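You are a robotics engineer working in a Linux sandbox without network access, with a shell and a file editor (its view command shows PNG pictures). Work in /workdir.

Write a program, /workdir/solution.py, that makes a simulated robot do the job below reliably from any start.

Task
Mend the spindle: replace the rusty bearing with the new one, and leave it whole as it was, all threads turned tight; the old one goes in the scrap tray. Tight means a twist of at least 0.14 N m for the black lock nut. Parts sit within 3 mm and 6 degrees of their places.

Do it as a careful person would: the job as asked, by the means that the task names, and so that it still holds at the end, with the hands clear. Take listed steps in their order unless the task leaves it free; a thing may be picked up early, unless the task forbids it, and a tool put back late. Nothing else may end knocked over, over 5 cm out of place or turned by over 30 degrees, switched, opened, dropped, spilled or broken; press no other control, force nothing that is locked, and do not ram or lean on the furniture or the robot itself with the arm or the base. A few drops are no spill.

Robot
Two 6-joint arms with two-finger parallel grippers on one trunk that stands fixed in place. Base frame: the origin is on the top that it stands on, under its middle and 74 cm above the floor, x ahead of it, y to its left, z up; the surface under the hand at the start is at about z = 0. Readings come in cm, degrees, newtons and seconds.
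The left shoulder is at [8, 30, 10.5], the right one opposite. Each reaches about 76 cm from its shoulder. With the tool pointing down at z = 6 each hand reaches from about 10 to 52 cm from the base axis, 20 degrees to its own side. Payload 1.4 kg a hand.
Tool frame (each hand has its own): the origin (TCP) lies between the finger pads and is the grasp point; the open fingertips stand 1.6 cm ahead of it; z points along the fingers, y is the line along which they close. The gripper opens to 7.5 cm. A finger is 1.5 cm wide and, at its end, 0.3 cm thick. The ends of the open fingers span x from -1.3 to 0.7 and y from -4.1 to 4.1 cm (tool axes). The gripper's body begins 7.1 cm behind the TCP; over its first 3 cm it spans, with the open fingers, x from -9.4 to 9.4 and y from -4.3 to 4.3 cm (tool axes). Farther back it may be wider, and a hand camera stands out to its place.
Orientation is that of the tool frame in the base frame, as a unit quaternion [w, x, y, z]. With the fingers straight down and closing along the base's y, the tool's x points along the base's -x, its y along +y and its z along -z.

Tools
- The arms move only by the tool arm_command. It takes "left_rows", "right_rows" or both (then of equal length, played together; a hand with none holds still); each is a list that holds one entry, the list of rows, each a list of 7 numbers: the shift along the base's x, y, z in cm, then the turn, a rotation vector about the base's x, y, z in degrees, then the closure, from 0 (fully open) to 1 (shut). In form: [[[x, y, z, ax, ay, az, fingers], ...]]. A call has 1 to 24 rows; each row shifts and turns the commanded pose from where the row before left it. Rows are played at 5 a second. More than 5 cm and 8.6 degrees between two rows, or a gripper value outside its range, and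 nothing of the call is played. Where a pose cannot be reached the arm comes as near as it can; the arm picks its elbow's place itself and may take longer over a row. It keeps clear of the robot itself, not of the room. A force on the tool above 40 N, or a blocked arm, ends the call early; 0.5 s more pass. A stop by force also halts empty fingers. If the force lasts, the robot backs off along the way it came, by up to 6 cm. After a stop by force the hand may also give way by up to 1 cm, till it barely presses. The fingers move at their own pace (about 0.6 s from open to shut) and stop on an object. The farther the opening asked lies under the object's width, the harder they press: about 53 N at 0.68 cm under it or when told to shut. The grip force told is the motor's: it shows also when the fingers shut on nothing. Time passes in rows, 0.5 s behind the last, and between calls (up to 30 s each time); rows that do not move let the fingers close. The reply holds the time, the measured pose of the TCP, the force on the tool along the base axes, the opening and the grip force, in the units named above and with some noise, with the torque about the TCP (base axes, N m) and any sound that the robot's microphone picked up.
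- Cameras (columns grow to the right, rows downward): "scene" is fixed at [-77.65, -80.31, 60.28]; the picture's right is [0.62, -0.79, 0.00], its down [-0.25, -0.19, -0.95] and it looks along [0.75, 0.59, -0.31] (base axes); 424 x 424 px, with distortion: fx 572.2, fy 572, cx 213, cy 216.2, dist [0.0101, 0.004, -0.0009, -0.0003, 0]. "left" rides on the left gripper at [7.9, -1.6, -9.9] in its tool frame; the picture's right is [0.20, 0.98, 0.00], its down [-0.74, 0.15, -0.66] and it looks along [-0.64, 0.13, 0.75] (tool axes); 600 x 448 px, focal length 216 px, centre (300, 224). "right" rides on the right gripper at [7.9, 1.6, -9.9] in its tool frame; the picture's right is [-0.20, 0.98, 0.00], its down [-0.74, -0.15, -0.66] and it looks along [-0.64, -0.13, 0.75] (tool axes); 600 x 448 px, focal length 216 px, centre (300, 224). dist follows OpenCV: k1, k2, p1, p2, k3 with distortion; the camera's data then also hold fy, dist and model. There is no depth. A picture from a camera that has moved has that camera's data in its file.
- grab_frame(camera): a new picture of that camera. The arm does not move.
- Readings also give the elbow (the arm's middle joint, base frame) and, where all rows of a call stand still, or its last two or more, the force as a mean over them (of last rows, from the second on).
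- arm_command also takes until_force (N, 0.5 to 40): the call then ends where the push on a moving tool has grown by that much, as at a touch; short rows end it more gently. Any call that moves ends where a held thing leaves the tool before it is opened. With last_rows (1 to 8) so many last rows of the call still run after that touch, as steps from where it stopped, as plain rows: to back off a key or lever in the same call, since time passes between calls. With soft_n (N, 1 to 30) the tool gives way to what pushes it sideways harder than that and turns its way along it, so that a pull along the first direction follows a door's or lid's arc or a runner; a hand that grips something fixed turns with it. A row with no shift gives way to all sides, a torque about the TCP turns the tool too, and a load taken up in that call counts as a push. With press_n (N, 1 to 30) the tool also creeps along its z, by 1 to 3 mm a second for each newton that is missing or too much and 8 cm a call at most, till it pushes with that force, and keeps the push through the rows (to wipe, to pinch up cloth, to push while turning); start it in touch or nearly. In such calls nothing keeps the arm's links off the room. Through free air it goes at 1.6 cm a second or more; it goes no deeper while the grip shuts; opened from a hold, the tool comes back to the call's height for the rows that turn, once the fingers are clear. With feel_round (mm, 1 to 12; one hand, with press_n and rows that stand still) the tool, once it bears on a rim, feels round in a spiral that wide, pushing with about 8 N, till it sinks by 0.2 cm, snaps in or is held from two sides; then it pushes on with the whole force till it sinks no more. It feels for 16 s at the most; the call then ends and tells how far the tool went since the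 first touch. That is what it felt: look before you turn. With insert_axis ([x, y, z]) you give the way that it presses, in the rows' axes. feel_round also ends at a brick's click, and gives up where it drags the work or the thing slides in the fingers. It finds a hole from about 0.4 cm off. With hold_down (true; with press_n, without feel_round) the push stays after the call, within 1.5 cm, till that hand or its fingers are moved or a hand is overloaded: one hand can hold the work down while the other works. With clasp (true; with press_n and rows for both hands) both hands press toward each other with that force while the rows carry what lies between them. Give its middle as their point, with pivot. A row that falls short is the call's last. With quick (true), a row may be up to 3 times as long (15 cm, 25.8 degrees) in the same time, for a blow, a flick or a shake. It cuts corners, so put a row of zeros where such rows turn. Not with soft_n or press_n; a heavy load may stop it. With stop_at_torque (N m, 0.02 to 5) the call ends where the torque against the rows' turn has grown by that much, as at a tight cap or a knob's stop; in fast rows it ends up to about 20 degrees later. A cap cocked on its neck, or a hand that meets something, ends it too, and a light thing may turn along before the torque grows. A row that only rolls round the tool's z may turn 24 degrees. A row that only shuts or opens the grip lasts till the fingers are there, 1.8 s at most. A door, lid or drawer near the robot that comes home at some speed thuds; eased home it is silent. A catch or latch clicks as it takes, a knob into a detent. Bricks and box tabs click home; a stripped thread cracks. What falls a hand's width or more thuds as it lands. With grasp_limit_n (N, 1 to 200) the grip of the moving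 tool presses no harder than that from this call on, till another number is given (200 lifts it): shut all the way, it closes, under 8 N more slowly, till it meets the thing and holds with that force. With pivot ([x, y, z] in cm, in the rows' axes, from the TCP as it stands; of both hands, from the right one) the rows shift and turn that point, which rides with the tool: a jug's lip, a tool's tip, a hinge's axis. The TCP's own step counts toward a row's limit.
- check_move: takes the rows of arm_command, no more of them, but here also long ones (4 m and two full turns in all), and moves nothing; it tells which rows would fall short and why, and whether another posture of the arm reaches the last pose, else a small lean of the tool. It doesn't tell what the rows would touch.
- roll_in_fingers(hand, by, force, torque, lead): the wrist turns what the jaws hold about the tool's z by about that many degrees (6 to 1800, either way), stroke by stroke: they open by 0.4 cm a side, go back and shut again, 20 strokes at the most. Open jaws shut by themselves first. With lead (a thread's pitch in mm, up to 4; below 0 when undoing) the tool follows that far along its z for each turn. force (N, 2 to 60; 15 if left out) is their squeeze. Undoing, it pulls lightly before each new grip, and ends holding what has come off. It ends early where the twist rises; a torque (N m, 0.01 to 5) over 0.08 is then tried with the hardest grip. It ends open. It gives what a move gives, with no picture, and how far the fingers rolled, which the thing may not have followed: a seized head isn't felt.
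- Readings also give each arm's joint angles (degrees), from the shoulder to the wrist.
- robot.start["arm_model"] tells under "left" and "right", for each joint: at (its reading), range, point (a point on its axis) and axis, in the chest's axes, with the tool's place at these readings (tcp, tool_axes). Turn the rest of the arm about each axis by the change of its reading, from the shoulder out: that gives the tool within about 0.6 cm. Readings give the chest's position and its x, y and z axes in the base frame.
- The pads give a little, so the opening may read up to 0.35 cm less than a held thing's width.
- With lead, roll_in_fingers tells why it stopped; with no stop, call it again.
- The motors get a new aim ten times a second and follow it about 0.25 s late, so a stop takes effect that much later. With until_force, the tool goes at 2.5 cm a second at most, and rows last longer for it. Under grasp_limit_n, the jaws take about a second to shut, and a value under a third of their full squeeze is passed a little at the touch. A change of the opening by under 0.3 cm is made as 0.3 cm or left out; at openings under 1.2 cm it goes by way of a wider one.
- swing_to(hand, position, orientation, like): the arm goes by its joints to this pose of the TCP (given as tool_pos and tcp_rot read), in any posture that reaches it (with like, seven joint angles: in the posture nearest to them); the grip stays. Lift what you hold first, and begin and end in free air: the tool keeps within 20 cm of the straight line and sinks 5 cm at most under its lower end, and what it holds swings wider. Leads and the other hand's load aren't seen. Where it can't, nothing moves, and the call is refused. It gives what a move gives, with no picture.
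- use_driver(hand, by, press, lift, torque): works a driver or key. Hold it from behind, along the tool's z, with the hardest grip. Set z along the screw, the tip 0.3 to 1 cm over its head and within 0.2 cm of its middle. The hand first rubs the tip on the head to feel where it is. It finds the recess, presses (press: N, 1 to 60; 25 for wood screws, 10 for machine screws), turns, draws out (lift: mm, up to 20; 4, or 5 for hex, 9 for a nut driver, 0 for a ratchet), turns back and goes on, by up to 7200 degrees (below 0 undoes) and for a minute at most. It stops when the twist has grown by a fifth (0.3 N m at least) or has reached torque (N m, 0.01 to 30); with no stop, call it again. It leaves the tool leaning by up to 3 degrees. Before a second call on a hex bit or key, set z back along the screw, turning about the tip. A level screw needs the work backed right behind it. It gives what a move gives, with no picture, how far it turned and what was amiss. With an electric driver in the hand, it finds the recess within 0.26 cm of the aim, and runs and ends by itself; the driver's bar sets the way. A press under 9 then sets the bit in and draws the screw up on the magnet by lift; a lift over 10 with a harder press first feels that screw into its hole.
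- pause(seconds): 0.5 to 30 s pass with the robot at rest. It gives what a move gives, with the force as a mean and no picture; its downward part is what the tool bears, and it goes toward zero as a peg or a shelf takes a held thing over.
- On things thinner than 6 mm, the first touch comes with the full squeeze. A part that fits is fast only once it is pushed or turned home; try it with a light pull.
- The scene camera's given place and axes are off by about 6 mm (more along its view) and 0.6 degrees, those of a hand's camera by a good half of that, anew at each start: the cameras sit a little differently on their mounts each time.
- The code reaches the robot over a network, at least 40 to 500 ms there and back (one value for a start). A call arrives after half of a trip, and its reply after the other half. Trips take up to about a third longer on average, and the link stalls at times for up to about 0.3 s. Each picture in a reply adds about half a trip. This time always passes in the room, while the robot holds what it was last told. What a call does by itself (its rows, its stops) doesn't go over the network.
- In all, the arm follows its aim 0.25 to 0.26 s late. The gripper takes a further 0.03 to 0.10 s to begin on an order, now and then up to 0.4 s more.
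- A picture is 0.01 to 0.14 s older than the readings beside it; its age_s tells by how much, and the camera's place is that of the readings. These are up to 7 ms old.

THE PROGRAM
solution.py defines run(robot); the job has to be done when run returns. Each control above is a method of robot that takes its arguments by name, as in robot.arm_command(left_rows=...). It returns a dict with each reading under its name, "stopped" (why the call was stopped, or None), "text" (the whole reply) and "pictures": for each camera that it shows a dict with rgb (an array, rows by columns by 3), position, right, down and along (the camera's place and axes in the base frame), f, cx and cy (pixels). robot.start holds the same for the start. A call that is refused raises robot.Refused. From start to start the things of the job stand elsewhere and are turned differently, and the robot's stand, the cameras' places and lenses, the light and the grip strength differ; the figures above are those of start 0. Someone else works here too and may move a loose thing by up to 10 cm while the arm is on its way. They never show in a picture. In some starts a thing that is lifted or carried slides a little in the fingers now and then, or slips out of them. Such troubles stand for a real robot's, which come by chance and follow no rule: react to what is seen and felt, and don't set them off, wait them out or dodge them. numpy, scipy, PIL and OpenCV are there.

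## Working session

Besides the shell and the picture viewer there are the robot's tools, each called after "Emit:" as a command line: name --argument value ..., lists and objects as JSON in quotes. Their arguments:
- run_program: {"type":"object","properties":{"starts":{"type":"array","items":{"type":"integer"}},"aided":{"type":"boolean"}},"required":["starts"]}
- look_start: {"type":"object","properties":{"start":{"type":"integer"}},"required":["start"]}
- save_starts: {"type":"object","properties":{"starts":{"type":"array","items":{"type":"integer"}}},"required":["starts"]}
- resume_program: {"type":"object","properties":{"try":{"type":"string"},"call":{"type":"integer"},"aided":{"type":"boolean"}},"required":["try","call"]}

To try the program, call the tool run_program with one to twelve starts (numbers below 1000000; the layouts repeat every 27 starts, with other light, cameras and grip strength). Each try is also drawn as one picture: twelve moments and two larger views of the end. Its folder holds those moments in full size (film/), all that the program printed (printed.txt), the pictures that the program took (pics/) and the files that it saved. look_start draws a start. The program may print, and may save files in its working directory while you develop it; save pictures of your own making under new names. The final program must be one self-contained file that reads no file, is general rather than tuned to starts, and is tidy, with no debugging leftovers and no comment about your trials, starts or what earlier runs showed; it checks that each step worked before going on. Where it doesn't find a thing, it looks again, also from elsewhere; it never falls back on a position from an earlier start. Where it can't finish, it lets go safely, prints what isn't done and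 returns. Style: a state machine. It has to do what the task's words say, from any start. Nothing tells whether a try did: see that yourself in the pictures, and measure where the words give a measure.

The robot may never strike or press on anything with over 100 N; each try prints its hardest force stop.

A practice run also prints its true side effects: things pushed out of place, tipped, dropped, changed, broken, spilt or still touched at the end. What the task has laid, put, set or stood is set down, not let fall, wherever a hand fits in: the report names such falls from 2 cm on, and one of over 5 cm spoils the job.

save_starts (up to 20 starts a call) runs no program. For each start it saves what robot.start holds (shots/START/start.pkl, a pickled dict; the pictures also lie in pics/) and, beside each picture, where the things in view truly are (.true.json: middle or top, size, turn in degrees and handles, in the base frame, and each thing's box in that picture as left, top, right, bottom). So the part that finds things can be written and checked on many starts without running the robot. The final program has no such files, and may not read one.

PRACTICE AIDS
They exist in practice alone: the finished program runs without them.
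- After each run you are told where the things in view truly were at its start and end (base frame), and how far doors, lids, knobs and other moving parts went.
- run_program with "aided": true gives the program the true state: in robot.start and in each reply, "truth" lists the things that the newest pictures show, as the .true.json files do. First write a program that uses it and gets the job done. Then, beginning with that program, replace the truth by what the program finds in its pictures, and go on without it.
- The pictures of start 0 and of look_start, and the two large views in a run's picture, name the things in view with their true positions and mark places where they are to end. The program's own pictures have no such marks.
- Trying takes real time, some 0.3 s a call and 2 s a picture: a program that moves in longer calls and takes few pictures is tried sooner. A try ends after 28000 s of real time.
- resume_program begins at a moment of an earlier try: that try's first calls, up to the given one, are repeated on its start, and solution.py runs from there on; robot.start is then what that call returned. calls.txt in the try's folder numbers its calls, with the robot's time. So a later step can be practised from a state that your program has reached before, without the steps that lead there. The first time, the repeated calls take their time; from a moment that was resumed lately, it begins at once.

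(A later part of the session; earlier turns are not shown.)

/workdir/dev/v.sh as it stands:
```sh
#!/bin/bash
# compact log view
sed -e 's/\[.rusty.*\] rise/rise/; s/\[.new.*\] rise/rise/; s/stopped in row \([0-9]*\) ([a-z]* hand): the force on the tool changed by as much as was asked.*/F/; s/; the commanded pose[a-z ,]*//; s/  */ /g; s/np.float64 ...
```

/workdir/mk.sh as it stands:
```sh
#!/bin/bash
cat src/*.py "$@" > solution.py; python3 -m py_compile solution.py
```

```bash
cd /workdir && dev/v.sh $(ls -d runs/*_start1036 | tail -1)/log.txt | cut -c1-250
```

```text
 slide 125 False 6 miss [-0.03 0. -4.86] load-S [-0.04 0.01 12.24] lag [-0.51 0.46 0.19] F [0.2 -1.1 3.2] w 4.43/54
 slide 127 False 6 miss [-0.02 -0.01 -4.85] load-S [-0.04 0.02 12.23] lag [-0. 0.02 0.04] F [1.5 -2.2 2.1] w 4.43/54
 slide 129 False 6 miss [-0.02 -0.02 -4.85] load-S [-0.04 0.03 12.24] lag [0. 0. 0.01] F [-0.9 -1.2 0.9] w 4.43/53
 slide 131 False 10 miss [-0.13 -0.02 0.17] load-S [-0.13 0. 12.26] lag [0.1 0. -0.03] F [-0.7 2.9 1.5] w 4.43/53
 release load-S [-0.13 0. 12.26] lag [0.1 0. -0.03] F [-0.7 2.9 1.5] w 4.43/53 lag6 -0.0 Tz -0.01
!!! take_off: the toothed pulley sticks on the shaft
== recover call 133 t 298.1 left rise 0.00 load None cpu 1
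 slide 135 True 25 miss [0.08 -0.08 -0.01] tcp-S [-0.22 0.51 19.29] lag [-0.02 0.11 -0.09] F [-0.7 4.5 -4.5] w 6.80/0
== find_part call 135 t 302.8 left rise 0.00 load None cpu 1
frame keys ['stopped', 'text', 'taken', 'pictures']
 spindle 138 True sup 0.66/557 [-0.01 -0.04 -0.04 0.12 -0.04 0.01] S [15.22 -5.65 -3.69]
 shaft 138 toothed pulley [0. 0.08 12.15] rate 0.79 
== take_off call 138 t 305.1 left rise 0.05 load None cpu 1
 spindle 140 True sup 0.67/621 [0. -0.04 -0.01 0.09 -0.2 0.02] S [15.22 -5.64 -3.69]
 shaft 140 toothed pulley [0. 0.08 12.15] rate 0.81 
 slide 141 True 15 miss [-0.06 0.06 0.1] tcp-S [-0.19 0.56 16.59] lag [0.01 -0.03 0.19] F [1.3 -4.4 3.] w 6.08/0
 spindle 142 True sup 0.67/643 [0.07 0.01 -0.08 0.08 -0.03 0.11] S [15.23 -5.65 -3.7]
 settle 143 1 miss [0.02 0.01 -0.01]
 slide 144 True 12 miss [-0.09 -0.07 0.18] tcp-S [-0.23 0.44 14.57] lag [0.11 0.05 -0.15] F [1. -2.3 2.3] w 6.08/0
 settle 146 2 miss [0.05 -0.08 -0.08]
 grip toothed pulley dw -0.24 [0.21 -0. 1.42] pitch 25.2
 slide 148 True 16 miss [0.01 0.08 -0.12] load-S [0.01 0.09 16.98] lag [0.19 -0.02 0.04] F [-0.6 3.3 -4.] w 4.36/51
 held 149 True rate 0.81 sup 0.74/98 [0.1 -0.02 0.08 -1.65] p [0.08 -0.02 1.39] pitch 23.6 load-S [0.02 -0.03 17.06] lag [0.19 -0.02 0.04] F [-0.6 3.3 -4.] w 4.36/51 
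== park call 149 t 319.9 left rise 0.00 load toothed pulley cpu 2
 plan (array([31., 26., 0.]), (0.0)) call 150
 held 152 True rate 0.78 sup 0.76/97 [-0.05 0.01 0.02 0.] p [0.12 -0. 1.36] pitch 23.6 load [30.59 26.08 7.89] lag [0.37 -0.01 -0.23] F [0.1 0.1 1.3] w 4.36/51 
 slide 153 True 15 miss [-0.35 0.32 -0.32] load [30.63 26.34 1.18] lag [0.2 -0.25 -0.21] F [0.4 -0.8 2.1] w 4.36/51
 settle 154 1 miss [-0.18 0. -0.23]
 slide 155 True 9 miss [0.03 -0.04 0.32] load [31.05 25.96 -0.18] lag [-0.12 0.03 -0.7] F [0.7 -1.1 4.2] w 4.36/51
 release load [31.05 25.96 -0.18] lag [-0.12 0.03 -0.7] F [0.7 -1.1 4.2] w 4.36/51 lag6 -0.4 Tz 0.03
 match 159 toothed pulley [30.83 26.07 -0.07] from [31.05 25.96 -0.18] rate 0.90 sup 0.83/112 
END call 159 t 338.3 pics 7 cpu 3
```

```bash
cd /workdir && ./mk.sh dev/h.py
```

```text
(no output)
```

Emit:
run_program --starts '[81,61,63,65,67,75,77,80,68,70,79,83]'

```text
start 81: the program ran to its end; ended at 883 s after 492 calls; force stops 0; side effects: none; picture: runs/026_start81/film.png
truly, at the start (base frame, cm): new bearing middle [24.2, 21.0, 0.7], turned 67.0 degrees; steel spacer sleeve middle [14.0, -5.0, 9.3], turned -90.0 degrees; red bearing middle [14.0, -5.0, 10.6], turned -90.0 degrees; black flinger ring middle [14.0, -5.0, 11.7], turned -90.0 degrees; toothed pulley middle [14.0, -5.0, 12.9], turned -90.0 degrees; brass thrust collar middle [14.0, -5.0, 14.1], turned -90.0 degrees; black lock nut middle [14.0, -5.0, 15.2], turned -90.0 degrees; rusty bearing middle [14.0, -5.0, 7.9], turned -90.0 degrees; scrap top [21.0, -35.0, 0.4], turned -90.0 degrees; oil can middle [47.0, 40.0, 9.3], turned -90.0 degrees; scrap tray middle [21.0, -35.0, 1.5], turned -90.0 degrees; leaflet middle [44.6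, -13.8, 13.3], turned -106.0 degrees; yellow-marked valve body middle [34.5, -53.0, 2.5], turned -90.0 degrees
truly, at the end (base frame, cm): new bearing middle [14.0, -5.0, 7.9], turned -4.0 degrees; steel spacer sleeve middle [14.0, -5.0, 9.3], turned -90.0 degrees; red bearing middle [14.0, -5.0, 10.6], turned -90.0 degrees; black flinger ring middle [14.0, -5.0, 11.7], turned -90.0 degrees; toothed pulley middle [14.0, -5.0, 12.9], turned -88.0 degrees; brass thrust collar middle [14.0, -5.0, 14.1], turned -77.0 degrees; black lock nut middle [14.0, -5.0, 15.2], turned 168.0 degrees; rusty bearing middle [20.6, -35.1, 1.1], turned 157.0 degrees; scrap top [21.0, -35.0, 0.4], turned -90.0 degrees; scrap tray middle [21.0, -35.0, 1.5], turned -90.0 degrees; leaflet middle [44.6, -13.8, 13.3], turned -106.0 degrees; oil can middle [47.0, 40.0, 9.3], turned -90.0 degrees; yellow-marked valve body middle [34.5, -53.0, 2.5], turned -90.0 degrees
pick: the thrust collar is not where it was
The spindle is mended and the rusty bearing is in the scrap tray.

start 61: the program ran to its end; ended at 981 s after 546 calls; force stops 0; side effects: none; picture: runs/026_start61/film.png
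truly, at the start (base frame, cm): new bearing middle [17.6, 7.9, 0.7], turned -54.0 degrees; steel spacer sleeve middle [14.0, -10.0, 9.3], turned -90.0 degrees; red bearing middle [14.0, -10.0, 10.6], turned -90.0 degrees; black flinger ring middle [14.0, -10.0, 11.7], turned -90.0 degrees; toothed pulley middle [14.0, -10.0, 12.9], turned -90.0 degrees; brass thrust collar middle [14.0, -10.0, 14.1], turned -90.0 degrees; black lock nut middle [14.0, -10.0, 15.2], turned -90.0 degrees; rusty bearing middle [14.0, -10.0, 7.9], turned -90.0 degrees; scrap top [21.0, -40.0, 0.4], turned -90.0 degrees; oil can middle [47.0, 35.0, 9.3], turned -90.0 degrees; scrap tray middle [21.0, -40.0, 1.5], turned -90.0 degrees; leaflet middle [47.7, -4.0, 13.3], turned -79.0 degrees; yellow-marked valve body middle [34.5, -58.0, 2.5], turned -90.0 degrees
truly, at the end (base frame, cm): new bearing middle [14.0, -10.0, 7.9], turned -103.0 degrees; steel spacer sleeve middle [14.0, -10.0, 9.3], turned -93.0 degrees; red bearing middle [14.0, -10.0, 10.6], turned -97.0 degrees; black flinger ring middle [14.0, -10.0, 11.7], turned -95.0 degrees; toothed pulley middle [14.0, -10.0, 12.9], turned -89.0 degrees; brass thrust collar middle [14.0, -10.0, 14.1], turned -98.0 degrees; black lock nut middle [14.0, -10.0, 15.2], turned 169.0 degrees; rusty bearing middle [20.3, -39.9, 1.1], turned 151.0 degrees; scrap top [21.0, -40.0, 0.4], turned -90.0 degrees; scrap tray middle [21.0, -40.0, 1.5], turned -90.0 degrees; oil can middle [47.0, 35.0, 9.3], turned -90.0 degrees; yellow-marked valve body middle [34.5, -58.0, 2.5], turned -90.0 degrees; leaflet middle [47.7, -4.0, 13.3], turned -79.0 degrees
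pick: the new bearing is not where it was
tighten: the fingers missed the nut
The spindle is mended and the rusty bearing is in the scrap tray.

start 63: the program ran to its end; ended at 1122 s after 524 calls; force stops 0; side effects: none; picture: runs/026_start63/film.png
truly, at the start (base frame, cm): new bearing middle [10.5, 15.0, 0.7], turned -56.0 degrees; steel spacer sleeve middle [14.0, -5.0, 9.3], turned -90.0 degrees; red bearing middle [14.0, -5.0, 10.6], turned -90.0 degrees; black flinger ring middle [14.0, -5.0, 11.7], turned -90.0 degrees; toothed pulley middle [14.0, -5.0, 12.9], turned -90.0 degrees; brass thrust collar middle [14.0, -5.0, 14.1], turned -90.0 degrees; black lock nut middle [14.0, -5.0, 15.2], turned -90.0 degrees; rusty bearing middle [14.0, -5.0, 7.9], turned -90.0 degrees; scrap top [21.0, -35.0, 0.4], turned -90.0 degrees; oil can middle [47.0, 40.0, 9.3], turned -90.0 degrees; scrap tray middle [21.0, -35.0, 1.5], turned -90.0 degrees; yellow-marked valve body middle [34.5, -53.0, 2.5], turned -90.0 degrees; leaflet middle [41.5, 3.0, 13.3], turned -94.0 degrees
truly, at the end (base frame, cm): new bearing middle [14.0, -5.0, 7.9], turned -95.0 degrees; steel spacer sleeve middle [14.0, -5.0, 9.3], turned -59.0 degrees; red bearing middle [14.0, -5.0, 10.6], turned -90.0 degrees; black flinger ring middle [14.0, -5.0, 11.7], turned -92.0 degrees; toothed pulley middle [14.0, -5.0, 12.9], turned -91.0 degrees; brass thrust collar middle [14.0, -5.0, 14.1], turned -92.0 degrees; black lock nut middle [14.0, -5.0, 15.2], turned 161.0 degrees; rusty bearing middle [20.6, -35.0, 1.1], turned 144.0 degrees; scrap top [21.0, -35.0, 0.4], turned -90.0 degrees; scrap tray middle [21.0, -35.0, 1.5], turned -90.0 degrees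; yellow-marked valve body middle [34.5, -53.0, 2.5], turned -90.0 degrees; leaflet middle [41.5, 3.0, 13.3], turned -94.0 degrees
put_on: the left arm was stopped on its way
The spindle is mended and the rusty bearing is in the scrap tray.

start 65: the program ran to its end; ended at 3117 s after 1374 calls; force stops 0; side effects: none; picture: runs/026_start65/film.png
truly, at the start (base frame, cm): new bearing middle [21.2, 34.8, 0.7], turned -89.0 degrees; steel spacer sleeve middle [14.0, 5.0, 9.3], turned -90.0 degrees; red bearing middle [14.0, 5.0, 10.6], turned -90.0 degrees; black flinger ring middle [14.0, 5.0, 11.7], turned -90.0 degrees; toothed pulley middle [14.0, 5.0, 12.9], turned -90.0 degrees; brass thrust collar middle [14.0, 5.0, 14.1], turned -90.0 degrees; black lock nut middle [14.0, 5.0, 15.2], turned -90.0 degrees; rusty bearing middle [14.0, 5.0, 7.9], turned -90.0 degrees; scrap top [21.0, -25.0, 0.4], turned -90.0 degrees; scrap tray middle [21.0, -25.0, 1.5], turned -90.0 degrees; yellow-marked valve body middle [34.5, -43.0, 2.5], turned -90.0 degrees; oil can middle [47.0, 50.0, 9.3], turned -90.0 degrees; leaflet middle [46.7, -3.8, 13.3], turned -97.0 degrees
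truly, at the end (base frame, cm): new bearing middle [14.0, 5.0, 7.9], turned 142.0 degrees; steel spacer sleeve middle [14.0, 5.0, 9.3], turned -104.0 degrees; red bearing middle [14.0, 5.0, 10.6], turned -113.0 degrees; black flinger ring middle [14.0, 5.0, 11.7], turned -112.0 degrees; toothed pulley middle [14.0, 5.0, 12.9], turned -112.0 degrees; brass thrust collar middle [14.0, 5.0, 14.1], turned -28.0 degrees; black lock nut middle [14.0, 5.0, 15.1], turned -29.0 degrees; rusty bearing middle [20.9, -25.4, 1.1], turned -171.0 degrees; scrap top [21.0, -25.0, 0.4], turned -90.0 degrees; scrap tray middle [21.0, -25.0, 1.5], turned -90.0 degrees; yellow-marked valve body middle [34.5, -43.0, 2.5], turned -90.0 degrees; leaflet middle [46.7, -3.8, 13.3], turned -97.0 degrees
park: the left arm was stopped on its way
pick: the lock nut is not where it was
screw: the nut does not run down
screw: the nut does not run down
screw: the nut does not run down
screw: the nut does not run down
screw: the nut does not run down
screw: the nut does not run down
Not done: the lock nut has not been tightened.

start 67: the program ran to its end; ended at 953 s after 496 calls; force stops 0; side effects: none; picture: runs/026_start67/film.png
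truly, at the start (base frame, cm): new bearing middle [16.7, 19.4, 0.7], turned -171.0 degrees; steel spacer sleeve middle [14.0, 5.0, 9.3], turned -90.0 degrees; red bearing middle [14.0, 5.0, 10.6], turned -90.0 degrees; black flinger ring middle [14.0, 5.0, 11.7], turned -90.0 degrees; toothed pulley middle [14.0, 5.0, 12.9], turned -90.0 degrees; brass thrust collar middle [14.0, 5.0, 14.1], turned -90.0 degrees; black lock nut middle [14.0, 5.0, 15.2], turned -90.0 degrees; rusty bearing middle [14.0, 5.0, 7.9], turned -90.0 degrees; scrap top [21.0, -25.0, 0.4], turned -90.0 degrees; yellow-marked valve body middle [34.5, -43.0, 2.5], turned -90.0 degrees; scrap tray middle [21.0, -25.0, 1.5], turned -90.0 degrees; oil can middle [47.0, 50.0, 9.3], turned -90.0 degrees; leaflet middle [42.0, -5.2, 13.3], turned -100.0 degrees
truly, at the end (base frame, cm): new bearing middle [14.0, 5.0, 7.9], turned 114.0 degrees; steel spacer sleeve middle [14.0, 5.0, 9.3], turned -89.0 degrees; red bearing middle [14.0, 5.0, 10.6], turned -88.0 degrees; black flinger ring middle [14.0, 5.0, 11.7], turned -87.0 degrees; toothed pulley middle [14.0, 5.0, 12.9], turned -88.0 degrees; brass thrust collar middle [14.0, 5.0, 14.1], turned -92.0 degrees; black lock nut middle [14.0, 5.0, 15.2], turned 169.0 degrees; rusty bearing middle [20.7, -25.2, 1.1], turned 175.0 degrees; scrap top [21.0, -25.0, 0.4], turned -90.0 degrees; scrap tray middle [21.0, -25.0, 1.5], turned -90.0 degrees; yellow-marked valve body middle [34.5, -43.0, 2.5], turned -90.0 degrees; leaflet middle [42.0, -5.2, 13.3], turned -100.0 degrees; oil can middle [47.0, 50.0, 9.3], turned -90.0 degrees
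put_on: the left arm was stopped on its way
The spindle is mended and the rusty bearing is in the scrap tray.

start 75: the program ran to its end; ended at 873 s after 476 calls; force stops 0; side effects: none; picture: runs/026_start75/film.png
truly, at the start (base frame, cm): new bearing middle [22.4, 15.3, 0.7], turned 26.0 degrees; steel spacer sleeve middle [14.0, 5.0, 9.3], turned -90.0 degrees; red bearing middle [14.0, 5.0, 10.6], turned -90.0 degrees; black flinger ring middle [14.0, 5.0, 11.7], turned -90.0 degrees; toothed pulley middle [14.0, 5.0, 12.9], turned -90.0 degrees; brass thrust collar middle [14.0, 5.0, 14.1], turned -90.0 degrees; black lock nut middle [14.0, 5.0, 15.2], turned -90.0 degrees; rusty bearing middle [14.0, 5.0, 7.9], turned -90.0 degrees; yellow-marked valve body middle [34.5, -43.0, 2.5], turned -90.0 degrees; oil can middle [47.0, 50.0, 9.3], turned -90.0 degrees; leaflet middle [46.4, 9.0, 13.3], turned -102.0 degrees; scrap tray middle [21.0, -25.0, 1.5], turned -90.0 degrees
truly, at the end (base frame, cm): new bearing middle [14.0, 5.0, 7.9], turned -4.0 degrees; steel spacer sleeve middle [14.0, 5.0, 9.3], turned -89.0 degrees; red bearing middle [14.0, 5.0, 10.6], turned -88.0 degrees; black flinger ring middle [14.0, 5.0, 11.7], turned -89.0 degrees; toothed pulley middle [14.0, 5.0, 12.9], turned -89.0 degrees; brass thrust collar middle [14.0, 5.0, 14.1], turned -88.0 degrees; black lock nut middle [14.0, 5.0, 15.2], turned -59.0 degrees; rusty bearing middle [20.8, -25.1, 1.1], turned 176.0 degrees; scrap top [21.0, -25.0, 0.4], turned -90.0 degrees; scrap tray middle [21.0, -25.0, 1.5], turned -90.0 degrees; yellow-marked valve body middle [34.5, -43.0, 2.5], turned -90.0 degrees; leaflet middle [46.4, 9.0,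 13.3], turned -102.0 degrees; oil can middle [47.0, 50.0, 9.3], turned -90.0 degrees
The spindle is mended and the rusty bearing is in the scrap tray.

start 77: the program ran to its end; ended at 988 s after 487 calls; force stops 0; side effects: none; picture: runs/026_start77/film.png
truly, at the start (base frame, cm): new bearing middle [15.6, 17.4, 0.7], turned -16.0 degrees; steel spacer sleeve middle [14.0, 5.0, 9.3], turned -90.0 degrees; red bearing middle [14.0, 5.0, 10.6], turned -90.0 degrees; black flinger ring middle [14.0, 5.0, 11.7], turned -90.0 degrees; toothed pulley middle [14.0, 5.0, 12.9], turned -90.0 degrees; brass thrust collar middle [14.0, 5.0, 14.1], turned -90.0 degrees; black lock nut middle [14.0, 5.0, 15.2], turned -90.0 degrees; rusty bearing middle [14.0, 5.0, 7.9], turned -90.0 degrees; scrap top [21.0, -25.0, 0.4], turned -90.0 degrees; yellow-marked valve body middle [34.5, -43.0, 2.5], turned -90.0 degrees; oil can middle [47.0, 50.0, 9.3], turned -90.0 degrees; scrap tray middle [21.0, -25.0, 1.5], turned -90.0 degrees; leaflet middle [43.2, 0.3, 13.3], turned -83.0 degrees
truly, at the end (base frame, cm): new bearing middle [14.0, 5.0, 7.9], turned -44.0 degrees; steel spacer sleeve middle [14.0, 5.0, 9.3], turned -90.0 degrees; red bearing middle [14.0, 5.0, 10.6], turned -90.0 degrees; black flinger ring middle [14.0, 5.0, 11.7], turned -90.0 degrees; toothed pulley middle [14.0, 5.0, 12.9], turned -90.0 degrees; brass thrust collar middle [14.0, 5.0, 14.1], turned -90.0 degrees; black lock nut middle [14.0, 5.0, 15.2], turned 166.0 degrees; rusty bearing middle [20.9, -25.3, 1.1], turned 176.0 degrees; scrap top [21.0, -25.0, 0.4], turned -90.0 degrees; scrap tray middle [21.0, -25.0, 1.5], turned -90.0 degrees; yellow-marked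 valve body middle [34.5, -43.0, 2.5], turned -90.0 degrees; oil can middle [47.0, 50.0, 9.3], turned -90.0 degrees; leaflet middle [43.2, 0.3, 13.3], turned -83.0 degrees
pick: the new bearing is not where it was
The spindle is mended and the rusty bearing is in the scrap tray.

start 80: the program ran to its end; ended at 1108 s after 490 calls; force stops 0; side effects: none; picture: runs/026_start80/film.png
truly, at the start (base frame, cm): new bearing middle [28.0, 19.4, 0.7], turned 155.0 degrees; steel spacer sleeve middle [14.0, -5.0, 9.3], turned -90.0 degrees; red bearing middle [14.0, -5.0, 10.6], turned -90.0 degrees; black flinger ring middle [14.0, -5.0, 11.7], turned -90.0 degrees; toothed pulley middle [14.0, -5.0, 12.9], turned -90.0 degrees; brass thrust collar middle [14.0, -5.0, 14.1], turned -90.0 degrees; black lock nut middle [14.0, -5.0, 15.2], turned -90.0 degrees; rusty bearing middle [14.0, -5.0, 7.9], turned -90.0 degrees; scrap top [21.0, -35.0, 0.4], turned -90.0 degrees; oil can middle [47.0, 40.0, 9.3], turned -90.0 degrees; scrap tray middle [21.0, -35.0, 1.5], turned -90.0 degrees; leaflet middle [44.9, -17.1, 13.3], turned -101.0 degrees; yellow-marked valve body middle [34.5, -53.0, 2.5], turned -90.0 degrees
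truly, at the end (base frame, cm): new bearing middle [14.0, -5.0, 7.9], turned 103.0 degrees; steel spacer sleeve middle [14.0, -5.0, 9.3], turned -93.0 degrees; red bearing middle [14.0, -5.0, 10.6], turned -91.0 degrees; black flinger ring middle [14.0, -5.0, 11.7], turned -93.0 degrees; toothed pulley middle [14.0, -5.0, 12.9], turned -93.0 degrees; brass thrust collar middle [14.0, -5.0, 14.1], turned -91.0 degrees; black lock nut middle [14.0, -5.0, 15.2], turned 165.0 degrees; rusty bearing middle [20.8, -35.0, 1.1], turned 138.0 degrees; scrap top [21.0, -35.0, 0.4], turned -90.0 degrees; scrap tray middle [21.0, -35.0, 1.5], turned -90.0 degrees; leaflet middle [44.9, -17.1, 13.3], turned -101.0 degrees; oil can middle [47.0, 40.0, 9.3], turned -90.0 degrees; yellow-marked valve body middle [34.5, -53.0, 2.5], turned -90.0 degrees
The spindle is mended and the rusty bearing is in the scrap tray.

start 68: the program ran to its end; ended at 961 s after 524 calls; force stops 0; side effects: none; picture: runs/026_start68/film.png
truly, at the start (base frame, cm): new bearing middle [9.6, 12.6, 0.7], turned 36.0 degrees; steel spacer sleeve middle [14.0, -5.0, 9.3], turned -90.0 degrees; red bearing middle [14.0, -5.0, 10.6], turned -90.0 degrees; black flinger ring middle [14.0, -5.0, 11.7], turned -90.0 degrees; toothed pulley middle [14.0, -5.0, 12.9], turned -90.0 degrees; brass thrust collar middle [14.0, -5.0, 14.1], turned -90.0 degrees; black lock nut middle [14.0, -5.0, 15.2], turned -90.0 degrees; rusty bearing middle [14.0, -5.0, 7.9], turned -90.0 degrees; scrap top [21.0, -35.0, 0.4], turned -90.0 degrees; oil can middle [47.0, 40.0, 9.3], turned -90.0 degrees; scrap tray middle [21.0, -35.0, 1.5], turned -90.0 degrees; yellow-marked valve body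 middle [34.5, -53.0, 2.5], turned -90.0 degrees; leaflet middle [45.0, -3.7, 13.3], turned -89.0 degrees
truly, at the end (base frame, cm): new bearing middle [14.0, -5.0, 7.9], turned 16.0 degrees; steel spacer sleeve middle [14.0, -5.0, 9.3], turned -89.0 degrees; red bearing middle [14.0, -5.0, 10.6], turned -88.0 degrees; black flinger ring middle [14.0, -5.0, 11.7], turned -88.0 degrees; toothed pulley middle [14.0, -5.0, 12.9], turned -87.0 degrees; brass thrust collar middle [14.0, -5.0, 14.1], turned -87.0 degrees; black lock nut middle [14.0, -5.0, 15.2], turned 165.0 degrees; rusty bearing middle [20.9, -35.2, 1.1], turned 160.0 degrees; scrap top [21.0, -35.0, 0.4], turned -90.0 degrees; scrap tray middle [21.0, -35.0, 1.5], turned -90.0 degrees; oil can middle [47.0, 40.0, 9.3], turned -90.0 degrees; yellow-marked valve body middle [34.5, -53.0, 2.5], turned -90.0 degrees; leaflet middle [45.0, -3.7, 13.3], turned -89.0 degrees
put_on: the spacer sleeve does not go down the shaft
The spindle is mended and the rusty bearing is in the scrap tray.

start 70: the program ran to its end; ended at 925 s after 470 calls; force stops 0; side effects: none; picture: runs/026_start70/film.png
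truly, at the start (base frame, cm): new bearing middle [20.6, 15.5, 0.7], turned -5.0 degrees; steel spacer sleeve middle [14.0, 5.0, 9.3], turned -90.0 degrees; red bearing middle [14.0, 5.0, 10.6], turned -90.0 degrees; black flinger ring middle [14.0, 5.0, 11.7], turned -90.0 degrees; toothed pulley middle [14.0, 5.0, 12.9], turned -90.0 degrees; brass thrust collar middle [14.0, 5.0, 14.1], turned -90.0 degrees; black lock nut middle [14.0, 5.0, 15.2], turned -90.0 degrees; rusty bearing middle [14.0, 5.0, 7.9], turned -90.0 degrees; yellow-marked valve body middle [34.5, -43.0, 2.5], turned -90.0 degrees; oil can middle [47.0, 50.0, 9.3], turned -90.0 degrees; scrap tray middle [21.0, -25.0, 1.5], turned -90.0 degrees; leaflet middle [47.4, -0.3, 13.3], turned -92.0 degrees
truly, at the end (base frame, cm): new bearing middle [14.0, 5.0, 7.9], turned -71.0 degrees; steel spacer sleeve middle [14.0, 5.0, 9.3], turned -88.0 degrees; red bearing middle [14.0, 5.0, 10.6], turned -88.0 degrees; black flinger ring middle [14.0, 5.0, 11.7], turned -88.0 degrees; toothed pulley middle [14.0, 5.0, 12.9], turned -88.0 degrees; brass thrust collar middle [14.0, 5.0, 14.1], turned -87.0 degrees; black lock nut middle [14.0, 5.0, 15.2], turned 161.0 degrees; rusty bearing middle [20.7, -25.1, 1.1], turned 177.0 degrees; scrap top [21.0, -25.0, 0.4], turned -90.0 degrees; scrap tray middle [21.0, -25.0, 1.5], turned -90.0 degrees; yellow-marked valve body middle [34.5, -43.0, 2.5], turned -90.0 degrees; oil can middle [47.0, 50.0, 9.3], turned -90.0 degrees; leaflet middle [47.4, -0.3, 13.3], turned -92.0 degrees
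pick: the left arm was stopped on its way
pick: the new bearing is not where it was
The spindle is mended and the rusty bearing is in the scrap tray.

start 79: the program ran to its end; ended at 1047 s after 576 calls; force stops 0; side effects: none; picture: runs/026_start79/film.png
truly, at the start (base frame, cm): new bearing middle [16.1, 23.9, 0.7], turned 75.0 degrees; steel spacer sleeve middle [14.0, 5.0, 9.3], turned -90.0 degrees; red bearing middle [14.0, 5.0, 10.6], turned -90.0 degrees; black flinger ring middle [14.0, 5.0, 11.7], turned -90.0 degrees; toothed pulley middle [14.0, 5.0, 12.9], turned -90.0 degrees; brass thrust collar middle [14.0, 5.0, 14.1], turned -90.0 degrees; black lock nut middle [14.0, 5.0, 15.2], turned -90.0 degrees; rusty bearing middle [14.0, 5.0, 7.9], turned -90.0 degrees; yellow-marked valve body middle [34.5, -43.0, 2.5], turned -90.0 degrees; leaflet middle [41.6, 14.6, 13.3], turned -99.0 degrees; scrap tray middle [21.0, -25.0, 1.5], turned -90.0 degrees; oil can middle [47.0, 50.0, 9.3], turned -90.0 degrees
truly, at the end (base frame, cm): new bearing middle [14.0, 5.0, 7.9], turned 6.0 degrees; steel spacer sleeve middle [14.0, 5.0, 9.3], turned -88.0 degrees; red bearing middle [14.0, 5.0, 10.6], turned -85.0 degrees; black flinger ring middle [14.0, 5.0, 11.7], turned -90.0 degrees; toothed pulley middle [14.0, 5.0, 12.9], turned -90.0 degrees; brass thrust collar middle [14.0, 5.0, 14.1], turned -86.0 degrees; black lock nut middle [14.0, 5.0, 15.2], turned 133.0 degrees; rusty bearing middle [20.8, -25.1, 1.1], turned 176.0 degrees; scrap top [21.0, -25.0, 0.4], turned -90.0 degrees; scrap tray middle [21.0, -25.0, 1.5], turned -90.0 degrees; yellow-marked valve body middle [34.5, -43.0, 2.5], turned -90.0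 degrees; leaflet middle [41.6, 14.6, 13.3], turned -99.0 degrees; oil can middle [47.0, 50.0, 9.3], turned -90.0 degrees
put_on: the new bearing does not go down the shaft
The spindle is mended and the rusty bearing is in the scrap tray.

start 83: the program ran to its end; ended at 681 s after 323 calls; force stops 0; side effects: none; picture: runs/026_start83/film.png
truly, at the start (base frame, cm): new bearing middle [5.1, 15.5, 0.7], turned 68.0 degrees; steel spacer sleeve middle [14.0, -5.0, 9.3], turned -90.0 degrees; red bearing middle [14.0, -5.0, 10.6], turned -90.0 degrees; black flinger ring middle [14.0, -5.0, 11.7], turned -90.0 degrees; toothed pulley middle [14.0, -5.0, 12.9], turned -90.0 degrees; brass thrust collar middle [14.0, -5.0, 14.1], turned -90.0 degrees; black lock nut middle [14.0, -5.0, 15.2], turned -90.0 degrees; rusty bearing middle [14.0, -5.0, 7.9], turned -90.0 degrees; scrap top [21.0, -35.0, 0.4], turned -90.0 degrees; oil can middle [47.0, 40.0, 9.3], turned -90.0 degrees; scrap tray middle [21.0, -35.0, 1.5], turned -90.0 degrees; yellow-marked valve body middle [34.5, -53.0, 2.5], turned -90.0 degrees; leaflet middle [43.7, 6.1, 13.3], turned -95.0 degrees
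truly, at the end (base frame, cm): new bearing middle [14.0, -5.0, 7.9], turned 52.0 degrees; steel spacer sleeve middle [17.1, 6.8, 0.7], turned -65.0 degrees; red bearing middle [22.0, 49.1, 0.6], turned 39.0 degrees; black flinger ring middle [26.4, 17.6, 0.5], turned -46.0 degrees; toothed pulley middle [27.7, 43.7, 0.8], turned 22.0 degrees; brass thrust collar middle [30.7, 36.5, 0.4], turned 2.0 degrees; black lock nut middle [21.6, 11.4, 0.6], turned -170.0 degrees; rusty bearing middle [20.8, -35.1, 1.1], turned 157.0 degrees; scrap top [21.0, -35.0, 0.4], turned -90.0 degrees; scrap tray middle [21.0, -35.0, 1.5], turned -90.0 degrees; oil can middle [47.0, 40.0, 9.3], turned -90.0 degrees; yellow-marked valve body middle [34.5, -53.0, 2.5], turned -90.0 degrees; leaflet middle [43.7, 6.1, 13.3], turned -95.0 degrees
pick: the spacer sleeve is not where it was
pick: the spacer sleeve cannot be reached
pick: the spacer sleeve cannot be reached
pick: the spacer sleeve cannot be reached
pick: the spacer sleeve cannot be reached
pick: the spacer sleeve cannot be reached
Not done: the spacer sleeve is not on the spindle; the red bearing is not on the spindle; the flinger ring is not on the spindle; the toothed pulley is not on the spindle; the thrust collar is not on the spindle; the lock nut is not on the spindle; the lock nut has not been tightened.
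```

```bash
cd /workdir && dev/v.sh runs/026_start65/log.txt | awk '/== put_on/{b=""} {b=b"\n"$0} /does not run down/{print b; exit}' | cut -c1-230 | head -120
```

```text
== put_on call 439 t 808.7 left rise 0.00 load lock nut cpu 63
 spindle 441 True sup 0.78/628 [0.03 0.07 -0.05 0.1 -0.11 -0.06] S [14.67 5.09 -0.82]
 held 441 True rate 0.69 sup 0.78/85 [0.06 0.02 -0.03 -0.17] p [-0.18 0.05 1.63] pitch 26.1 load-S [-0.4 0.52 16.98] lag [0.19 -0.61 0.13] F [0.3 2.3 -1.6] w 3.61/49 
 settle 442 1 miss [-0.03 -0.04 -0.13]
 spindle 443 True sup 0.79/617 [-0. 0.01 -0.02 -0.04 -0.04 -0.06] S [14.67 5.08 -0.82]
 held 443 True rate 0.65 sup 0.76/88 [0.02 0. -0.01 -0.06] p [-0.2 0.05 1.64] pitch 26.0 load-S [-0.03 -0.06 16.5] lag [0.27 -0.55 0.25] F [-0.3 0.9 -0.3] w 3.61/49 
 settle 447 4 miss [0.01 -0.05 0.09]
 slide 448 True None miss [0.05 -0.23 -0.04] load-S [0.05 -0.25 15.15] lag [-0.02 0.07 0.06] F [1.6 -3.9 2.1] w 3.61/49
 release load-S [0.05 -0.25 15.15] lag [-0.02 0.07 0.06] F [1.6 -3.9 2.1] w 3.61/49 lag6 0.5 Tz 0.02
 spindle 452 True sup 0.71/668 [-0. -0.02 -0.03 -0.06 0.04 0.01] S [14.67 5.08 -0.82]
 shaft 452 lock nut [0. 0. 14.5] rate 0.78 
== screw call 452 t 827.8 left rise 0.90 load None cpu 64
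 spindle 454 True sup 0.70/714 [-0.03 -0.07 -0.07 -0.09 -0.08 -0.04] S [14.66 5.06 -0.81]
 settle 455 1 miss [0.05 0.05 0.04]
 slide 456 True 15 miss [0.03 -0.02 0.12] tcp-S [0.03 -0.02 16.69] lag [-0.05 0.05 -0.09] F [-1.3 2.1 -2.] w 5.80/0
 spindle 457 True sup 0.68/688 [0.05 -0.12 -0.13 -0.23 -0.15 0.14] S [14.67 5.02 -0.82]
 shaft 457 lock nut [0. 0. 14.55] rate 0.73 
 settle 458 0 miss [0.08 0.09 0.01]
 stroke 219 True rise 0.00 tcp-S [-0.08 0.07 15.97] lag [-0.06 0.39 -0.32] F [1. -3.5 4.3] w 3.66/31 Tz 0.07
 release tcp-S [-0.08 0.07 15.97] lag [-0.06 0.39 -0.32] F [1. -3.5 4.3] w 3.66/31 lag6 -0.0 Tz 0.07
 spindle 463 True sup 0.69/691 [0.13 -0.01 -0.1 0.09 0.14 0.3] S [14.68 5.05 -0.84]
 shaft 463 lock nut [-0.08 0. 14.4] rate 0.67 
 settle 464 0 miss [-0.02 0.04 -0.07]
 stroke 220 True rise 0.00 tcp-S [-0.07 0.11 15.96] lag [-0.04 0.37 -0.26] F [0. -3.8 2.7] w 3.61/29 Tz 0.02
 release tcp-S [-0.07 0.11 15.96] lag [-0.04 0.37 -0.26] F [0. -3.8 2.7] w 3.61/29 lag6 -0.1 Tz 0.02
 spindle 469 True sup 0.74/691 [0.08 -0.04 -0.12 0.21 0.15 0.17] S [14.7 5.06 -0.86]
 shaft 469 lock nut [-0.08 0.08 14.45] rate 0.65 
 settle 470 0 miss [0.05 0.15 -0.]
 stroke 219 True rise 0.00 tcp-S [-0.04 0.11 16.08] lag [-0.07 0.37 -0.36] F [-0.6 -3.7 3.7] w 3.68/36 Tz 0.08
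 release tcp-S [-0.04 0.11 16.08] lag [-0.07 0.37 -0.36] F [-0.6 -3.7 3.7] w 3.68/36 lag6 -0.1 Tz 0.08
 spindle 475 True sup 0.73/691 [0.1 -0.02 -0.09 0.08 0.1 0.21] S [14.71 5.07 -0.88]
 shaft 475 lock nut [-0.08 0. 14.4] rate 0.65 
 settle 476 0 miss [0.06 0.16 -0.04]
 stroke 220 True rise 0.00 tcp-S [-0.13 0.12 16.04] lag [0.02 0.36 -0.33] F [-0.4 -5.5 4.4] w 3.66/32 Tz 0.06
 release tcp-S [-0.13 0.12 16.04] lag [0.02 0.36 -0.33] F [-0.4 -5.5 4.4] w 3.66/32 lag6 0.2 Tz 0.06
 spindle 481 True sup 0.72/692 [0.06 -0.05 -0.09 0.07 0.15 0.18] S [14.72 5.08 -0.9]
 shaft 481 lock nut [-0.08 0.08 14.45] rate 0.64 
 settle 483 1 miss [-0.03 0.2 -0.03]
 stroke 220 True rise 0.00 tcp-S [-0.11 0.14 15.95] lag [-0.01 0.35 -0.25] F [0.2 -6.1 4.7] w 3.61/31 Tz 0.09
 release tcp-S [-0.11 0.14 15.95] lag [-0.01 0.35 -0.25] F [0.2 -6.1 4.7] w 3.61/31 lag6 0.2 Tz 0.09
 spindle 488 True sup 0.69/690 [0.11 0.01 -0.06 -0.03 0.11 0.32] S [14.72 5.1 -0.91]
 shaft 488 lock nut [-0.08 0.08 14.45] rate 0.65 
 settle 491 2 miss [-0.03 -0.02 0.17]
 stroke 220 True rise 0.00 tcp-S [-0.08 0.2 16.15] lag [-0.13 0.26 -0.5] F [-0.8 -1.6 2.5] w 3.66/37 Tz 0.05
 release tcp-S [-0.08 0.2 16.15] lag [-0.13 0.26 -0.5] F [-0.8 -1.6 2.5] w 3.66/37 lag6 0.1 Tz 0.05
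 spindle 496 True sup 0.72/689 [0.14 0.02 -0.07 0.02 0.06 0.37] S [14.73 5.11 -0.92]
 shaft 496 lock nut [-0.08 0.08 14.5] rate 0.68 
 settle 499 2 miss [-0.08 0.06 0.]
 stroke 220 True rise 0.00 tcp-S [-0.11 0.15 16.02] lag [-0.07 0.31 -0.35] F [0.2 -2.9 2.2] w 3.66/31 Tz 0.04
 release tcp-S [-0.11 0.15 16.02] lag [-0.07 0.31 -0.35] F [0.2 -2.9 2.2] w 3.66/31 lag6 0.1 Tz 0.04
 spindle 504 True sup 0.74/692 [0.09 -0.02 -0.08 0.03 0.09 0.2] S [14.73 5.12 -0.94]
 shaft 504 lock nut [-0.08 0.08 14.45] rate 0.68 
 settle 507 2 miss [-0.1 0.16 -0.]
 stroke 220 True rise 0.00 tcp-S [-0.12 0.16 15.98] lag [-0.03 0.31 -0.3] F [0.1 -4. 1.] w 3.61/31 Tz 0.02
 release tcp-S [-0.12 0.16 15.98] lag [-0.03 0.31 -0.3] F [0.1 -4. 1.] w 3.61/31 lag6 0.3 Tz 0.02
 spindle 512 True sup 0.72/691 [0.09 -0.03 -0.06 0.02 0.04 0.21] S [14.74 5.12 -0.94]
 shaft 512 lock nut [-0.08 0.08 14.5] rate 0.64 
 settle 515 2 miss [-0.05 0.07 -0.09]
 stroke 221 True rise 0.00 tcp-S [-0.07 0.23 15.91] lag [-0.11 0.24 -0.24] F [-1.8 -2.3 0.4] w 3.68/36 Tz 0.06
 release tcp-S [-0.07 0.23 15.91] lag [-0.11 0.24 -0.24] F [-1.8 -2.3 0.4] w 3.68/36 lag6 0.4 Tz 0.06
 spindle 520 True sup 0.70/692 [0.11 -0.04 -0.06 -0.07 -0.01 0.22] S [14.74 5.13 -0.95]
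 shaft 520 lock nut [-0.08 0.08 14.45] rate 0.64 
 settle 523 2 miss [0.02 -0.02 0.15]
 stroke 220 True rise 0.00 tcp-S [-0.09 0.09 16.2] lag [-0.08 0.37 -0.53] F [1.3 -7.6 5.7] w 3.63/31 Tz 0.12
 release tcp-S [-0.09 0.09 16.2] lag [-0.08 0.37 -0.53] F [1.3 -7.6 5.7] w 3.63/31 lag6 0.1 Tz 0.12
 spindle 528 True sup 0.73/690 [0.1 -0.02 -0.05 0.05 0.03 0.22] S [14.75 5.14 -0.96]
 shaft 528 lock nut [-0.08 0. 14.5] rate 0.64 
 settle 531 2 miss [0.12 0.03 0.1]
 stroke 220 True rise 0.00 tcp-S [-0.06 0.15 16.15] lag [0.19 0.37 -0.4] F [0.3 -3.1 2.4] w 3.59/26 Tz 0.08
 release tcp-S [-0.06 0.15 16.15] lag [0.19 0.37 -0.4] F [0.3 -3.1 2.4] w 3.59/26 lag6 0.0 Tz 0.08
 spindle 536 True sup 0.71/690 [0.07 -0.05 -0.05 0.04 0.01 0.15] S [14.75 5.15 -0.97]
 shaft 536 lock nut [-0.08 0. 14.4] rate 0.62 
 settle 539 2 miss [-0.02 0.03 0.2]
 stroke 221 True rise 0.00 tcp-S [-0.08 0.16 16.25] lag [-0.12 0.3 -0.58] F [-1. -3.8 3.4] w 3.66/37 Tz 0.06
 release tcp-S [-0.08 0.16 16.25] lag [-0.12 0.3 -0.58] F [-1. -3.8 3.4] w 3.66/37 lag6 0.5 Tz 0.06
 spindle 544 True sup 0.74/689 [0.08 -0.06 -0.04 -0.06 -0. 0.14] S [14.75 5.15 -0.98]
 shaft 544 lock nut [-0.08 0.08 14.45] rate 0.66 
 settle 547 2 miss [-0.15 0.25 -0.14]
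 stroke 220 True rise 0.00 tcp-S [-0.17 0.23 15.86] lag [-0.07 0.24 -0.21] F [1.6 -3.6 0.4] w 3.63/32 Tz 0.07
 release tcp-S [-0.17 0.23 15.86] lag [-0.07 0.24 -0.21] F [1.6 -3.6 0.4] w 3.63/32 lag6 0.2 Tz 0.07
 spindle 552 True sup 0.72/692 [0.08 -0.04 -0.06 0.03 -0.04 0.12] S [14.76 5.15 -0.98]
 shaft 552 lock nut [-0.08 0.08 14.45] rate 0.65 
 settle 555 2 miss [0.05 0.06 0.24]
 stroke 220 True rise 0.00 tcp-S [-0.16 0.18 16.23] lag [0.01 0.28 -0.55] F [0.1 -0.1 0.] w 3.59/30 Tz 0.04
 release tcp-S [-0.16 0.18 16.23] lag [0.01 0.28 -0.55] F [0.1 -0.1 0.] w 3.59/30 lag6 0.2 Tz 0.04
 spindle 560 True sup 0.70/690 [0.05 -0.07 -0.06 0.03 0.05 0.1] S [14.76 5.15 -0.99]
 shaft 560 lock nut [-0.08 0.08 14.5] rate 0.67 
 settle 563 2 miss [-0.08 0.29 -0.04]
 stroke 220 True rise 0.00 tcp-S [-0.22 0.18 15.88] lag [-0.05 0.29 -0.23] F [0.6 -3.8 0.8] w 3.68/32 Tz 0.04
 release tcp-S [-0.22 0.18 15.88] lag [-0.05 0.29 -0.23] F [0.6 -3.8 0.8] w 3.68/32 lag6 0.3 Tz 0.04
 spindle 568 True sup 0.73/688 [0.07 -0.07 -0.04 -0. -0.03 0.1] S [14.76 5.16 -0.99]
 shaft 568 lock nut [-0.08 0.08 14.45] rate 0.63 
 settle 571 2 miss [-0.16 0.11 0.22]
 stroke 220 True rise 0.00 tcp-S [-0.08 0.16 16.28] lag [-0.07 0.32 -0.61] F [-0.1 -4.6 4.1] w 3.63/32 Tz 0.05
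 release tcp-S [-0.08 0.16 16.28] lag [-0.07 0.32 -0.61] F [-0.1 -4.6 4.1] w 3.63/32 lag6 0.2 Tz 0.05
 spindle 576 True sup 0.69/690 [0.06 -0.06 -0.04 -0.02 -0.02 0.1] S [14.76 5.16 -1.]
 shaft 576 lock nut [0. 0.08 14.55] rate 0.67 
 settle 579 2 miss [-0.1 0.27 0.06]
 stroke 220 True rise 0.00 tcp-S [-0.18 0.14 16.01] lag [-0.04 0.32 -0.36] F [0.4 -5.9 2.7] w 3.61/30 Tz 0.08
 release tcp-S [-0.18 0.14 16.01] lag [-0.04 0.32 -0.36] F [0.4 -5.9 2.7] w 3.61/30 lag6 0.1 Tz 0.08
 spindle 584 True sup 0.74/689 [0.1 -0.05 -0.02 -0.05 -0.03 0.2] S [14.77 5.17 -1.01]
 shaft 584 lock nut [-0.08 0.08 14.5] rate 0.63 
 settle 587 2 miss [-0.16 0.32 -0.07]
 stroke 220 True rise 0.00 tcp-S [-0.23 0.11 15.95] lag [0. 0.37 -0.31] F [2.2 -5.8 3.] w 3.68/33 Tz 0.01
 release tcp-S [-0.23 0.11 15.95] lag [0. 0.37 -0.31] F [2.2 -5.8 3.] w 3.68/33 lag6 0.1 Tz 0.01
 spindle 592 True sup 0.74/689 [0.11 -0.03 -0.04 -0.11 -0.06 0.23] S [14.77 5.17 -1.01]
 shaft 592 lock nut [-0.08 0. 14.5] rate 0.64 
 settle 595 2 miss [-0.12 0.3 -0.07]
 stroke 220 True rise 0.00 tcp-S [-0.1 0.18 15.95] lag [-0.11 0.29 -0.29] F [1.8 -7.7 1.7] w 3.63/31 Tz 0.09
 release tcp-S [-0.1 0.18 15.95] lag [-0.11 0.29 -0.29] F [1.8 -7.7 1.7] w 3.63/31 lag6 0.1 Tz 0.09
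 spindle 600 True sup 0.70/690 [0.07 -0.06 -0.04 -0.01 -0.07 0.12] S [14.77 5.17 -1.01]
 shaft 600 lock nut [-0.08 0.08 14.45] rate 0.65 
 settle 603 2 miss [-0.09 0.08 0.2]
 stroke 220 True rise 0.00 tcp-S [-0.09 0.16 16.21] lag [-0.13 0.3 -0.55] F [2. -3.8 1.2] w 3.61/30 Tz 0.1
 release tcp-S [-0.09 0.16 16.21] lag [-0.13 0.3 -0.55] F [2. -3.8 1.2] w 3.61/30 lag6 0.4 Tz 0.1
 spindle 608 True sup 0.74/688 [0.03 -0.06 -0.01 0.01 -0.05 0.04] S [14.77 5.17 -1.02]
 shaft 608 lock nut [-0.08 0. 14.45] rate 0.67 
!!! screw: the nut does not run down
```

```bash
cd /workdir && dev/v.sh runs/026_start83/log.txt | tail -42 | cut -c1-230
```

```text
 spindle 290 True sup 0.69/462 [-0.04 -0.05 0.09 -0.22 -0.05 -0.12] S [14.46 -5.41 0.24]
 shaft 290 new bearing [0. 0. 7.1] rate 0.80 
== pick call 290 t 606.6 left rise 0.00 load None cpu 53
 plan (25, (0.0)) call 291
 match 293 spacer sleeve [26.32 5.22 -0.11] from [26.28 5.12 -0.07] rate 0.77 sup 0.70/89 
 match 295 spacer sleeve None from [26.32 5.22 -0.11] rate 0.02 sup 0.70/89 
!!! pick: the spacer sleeve is not where it was
== recover call 295 t 614.7 left rise 0.00 load None cpu 53
 slide 297 True 25 miss [-0.12 0.03 -0.48] tcp [25.82 5.77 4.52] lag [-0.03 -0.26 0.92] F [1. -0.7 -2.5] w 5.57/0
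== find_part call 297 t 618.7 left rise 0.00 load None cpu 53
 match 299 spacer sleeve [14.1 -11.45 -0.16] from [15.25 -13.36 0.] rate 0.35 sup 0.41/90 
== pick call 299 t 620.5 left rise 0.00 load None cpu 53
 plan None call 301
 plan None call 302
!!! pick: the spacer sleeve cannot be reached
== recover call 302 t 632.4 left rise 0.00 load None cpu 53
 slide 304 True 25 miss [0.01 0.02 -0.] tcp [23.03 30.11 21.] lag [-0.24 -0.19 0.29] F [0.2 -1.8 -3.1] w 7.46/0
== pick call 304 t 635.5 left rise 0.00 load None cpu 53
 plan None call 306
 plan None call 307
!!! pick: the spacer sleeve cannot be reached
== recover call 307 t 643.9 left rise 0.00 load None cpu 53
 slide 309 True 25 miss [-0. -0. 0.] tcp [23.1 29.91 21.05] lag [-0.25 -0.12 0.13] F [-1. 0.7 -2.1] w 7.46/0
== pick call 309 t 647.0 left rise 0.00 load None cpu 53
 plan None call 311
 plan None call 312
!!! pick: the spacer sleeve cannot be reached
== recover call 312 t 655.6 left rise 0.00 load None cpu 54
 slide 314 True 25 miss [-0. -0. 0.] tcp [23.05 30.06 20.78] lag [-0. -0.06 0.15] F [1.3 -2.5 1.7] w 7.46/0
== pick call 314 t 658.7 left rise 0.00 load None cpu 54
 plan None call 316
 plan None call 317
!!! pick: the spacer sleeve cannot be reached
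== recover call 317 t 667.2 left rise 0.00 load None cpu 54
 slide 319 True 25 miss [0.01 0. 0.01] tcp [23.12 30.05 20.78] lag [-0.16 -0.12 0.27] F [-0.5 -0.8 -2.8] w 7.46/0
== pick call 319 t 670.3 left rise 0.00 load None cpu 54
 plan None call 321
 plan None call 322
!!! pick: the spacer sleeve cannot be reached
== give_up call 322 t 678.9 left rise 0.00 load None cpu 54
!!! Not done: the spacer sleeve is not on the spindle; the red bearing is not on the spindle; the flinger ring is not on the spindle; the toothed pulley is not on the spindle; the thrust collar is not on the spindle; the lock nut 
END call 323 t 680.6 pics 72 cpu 54
```

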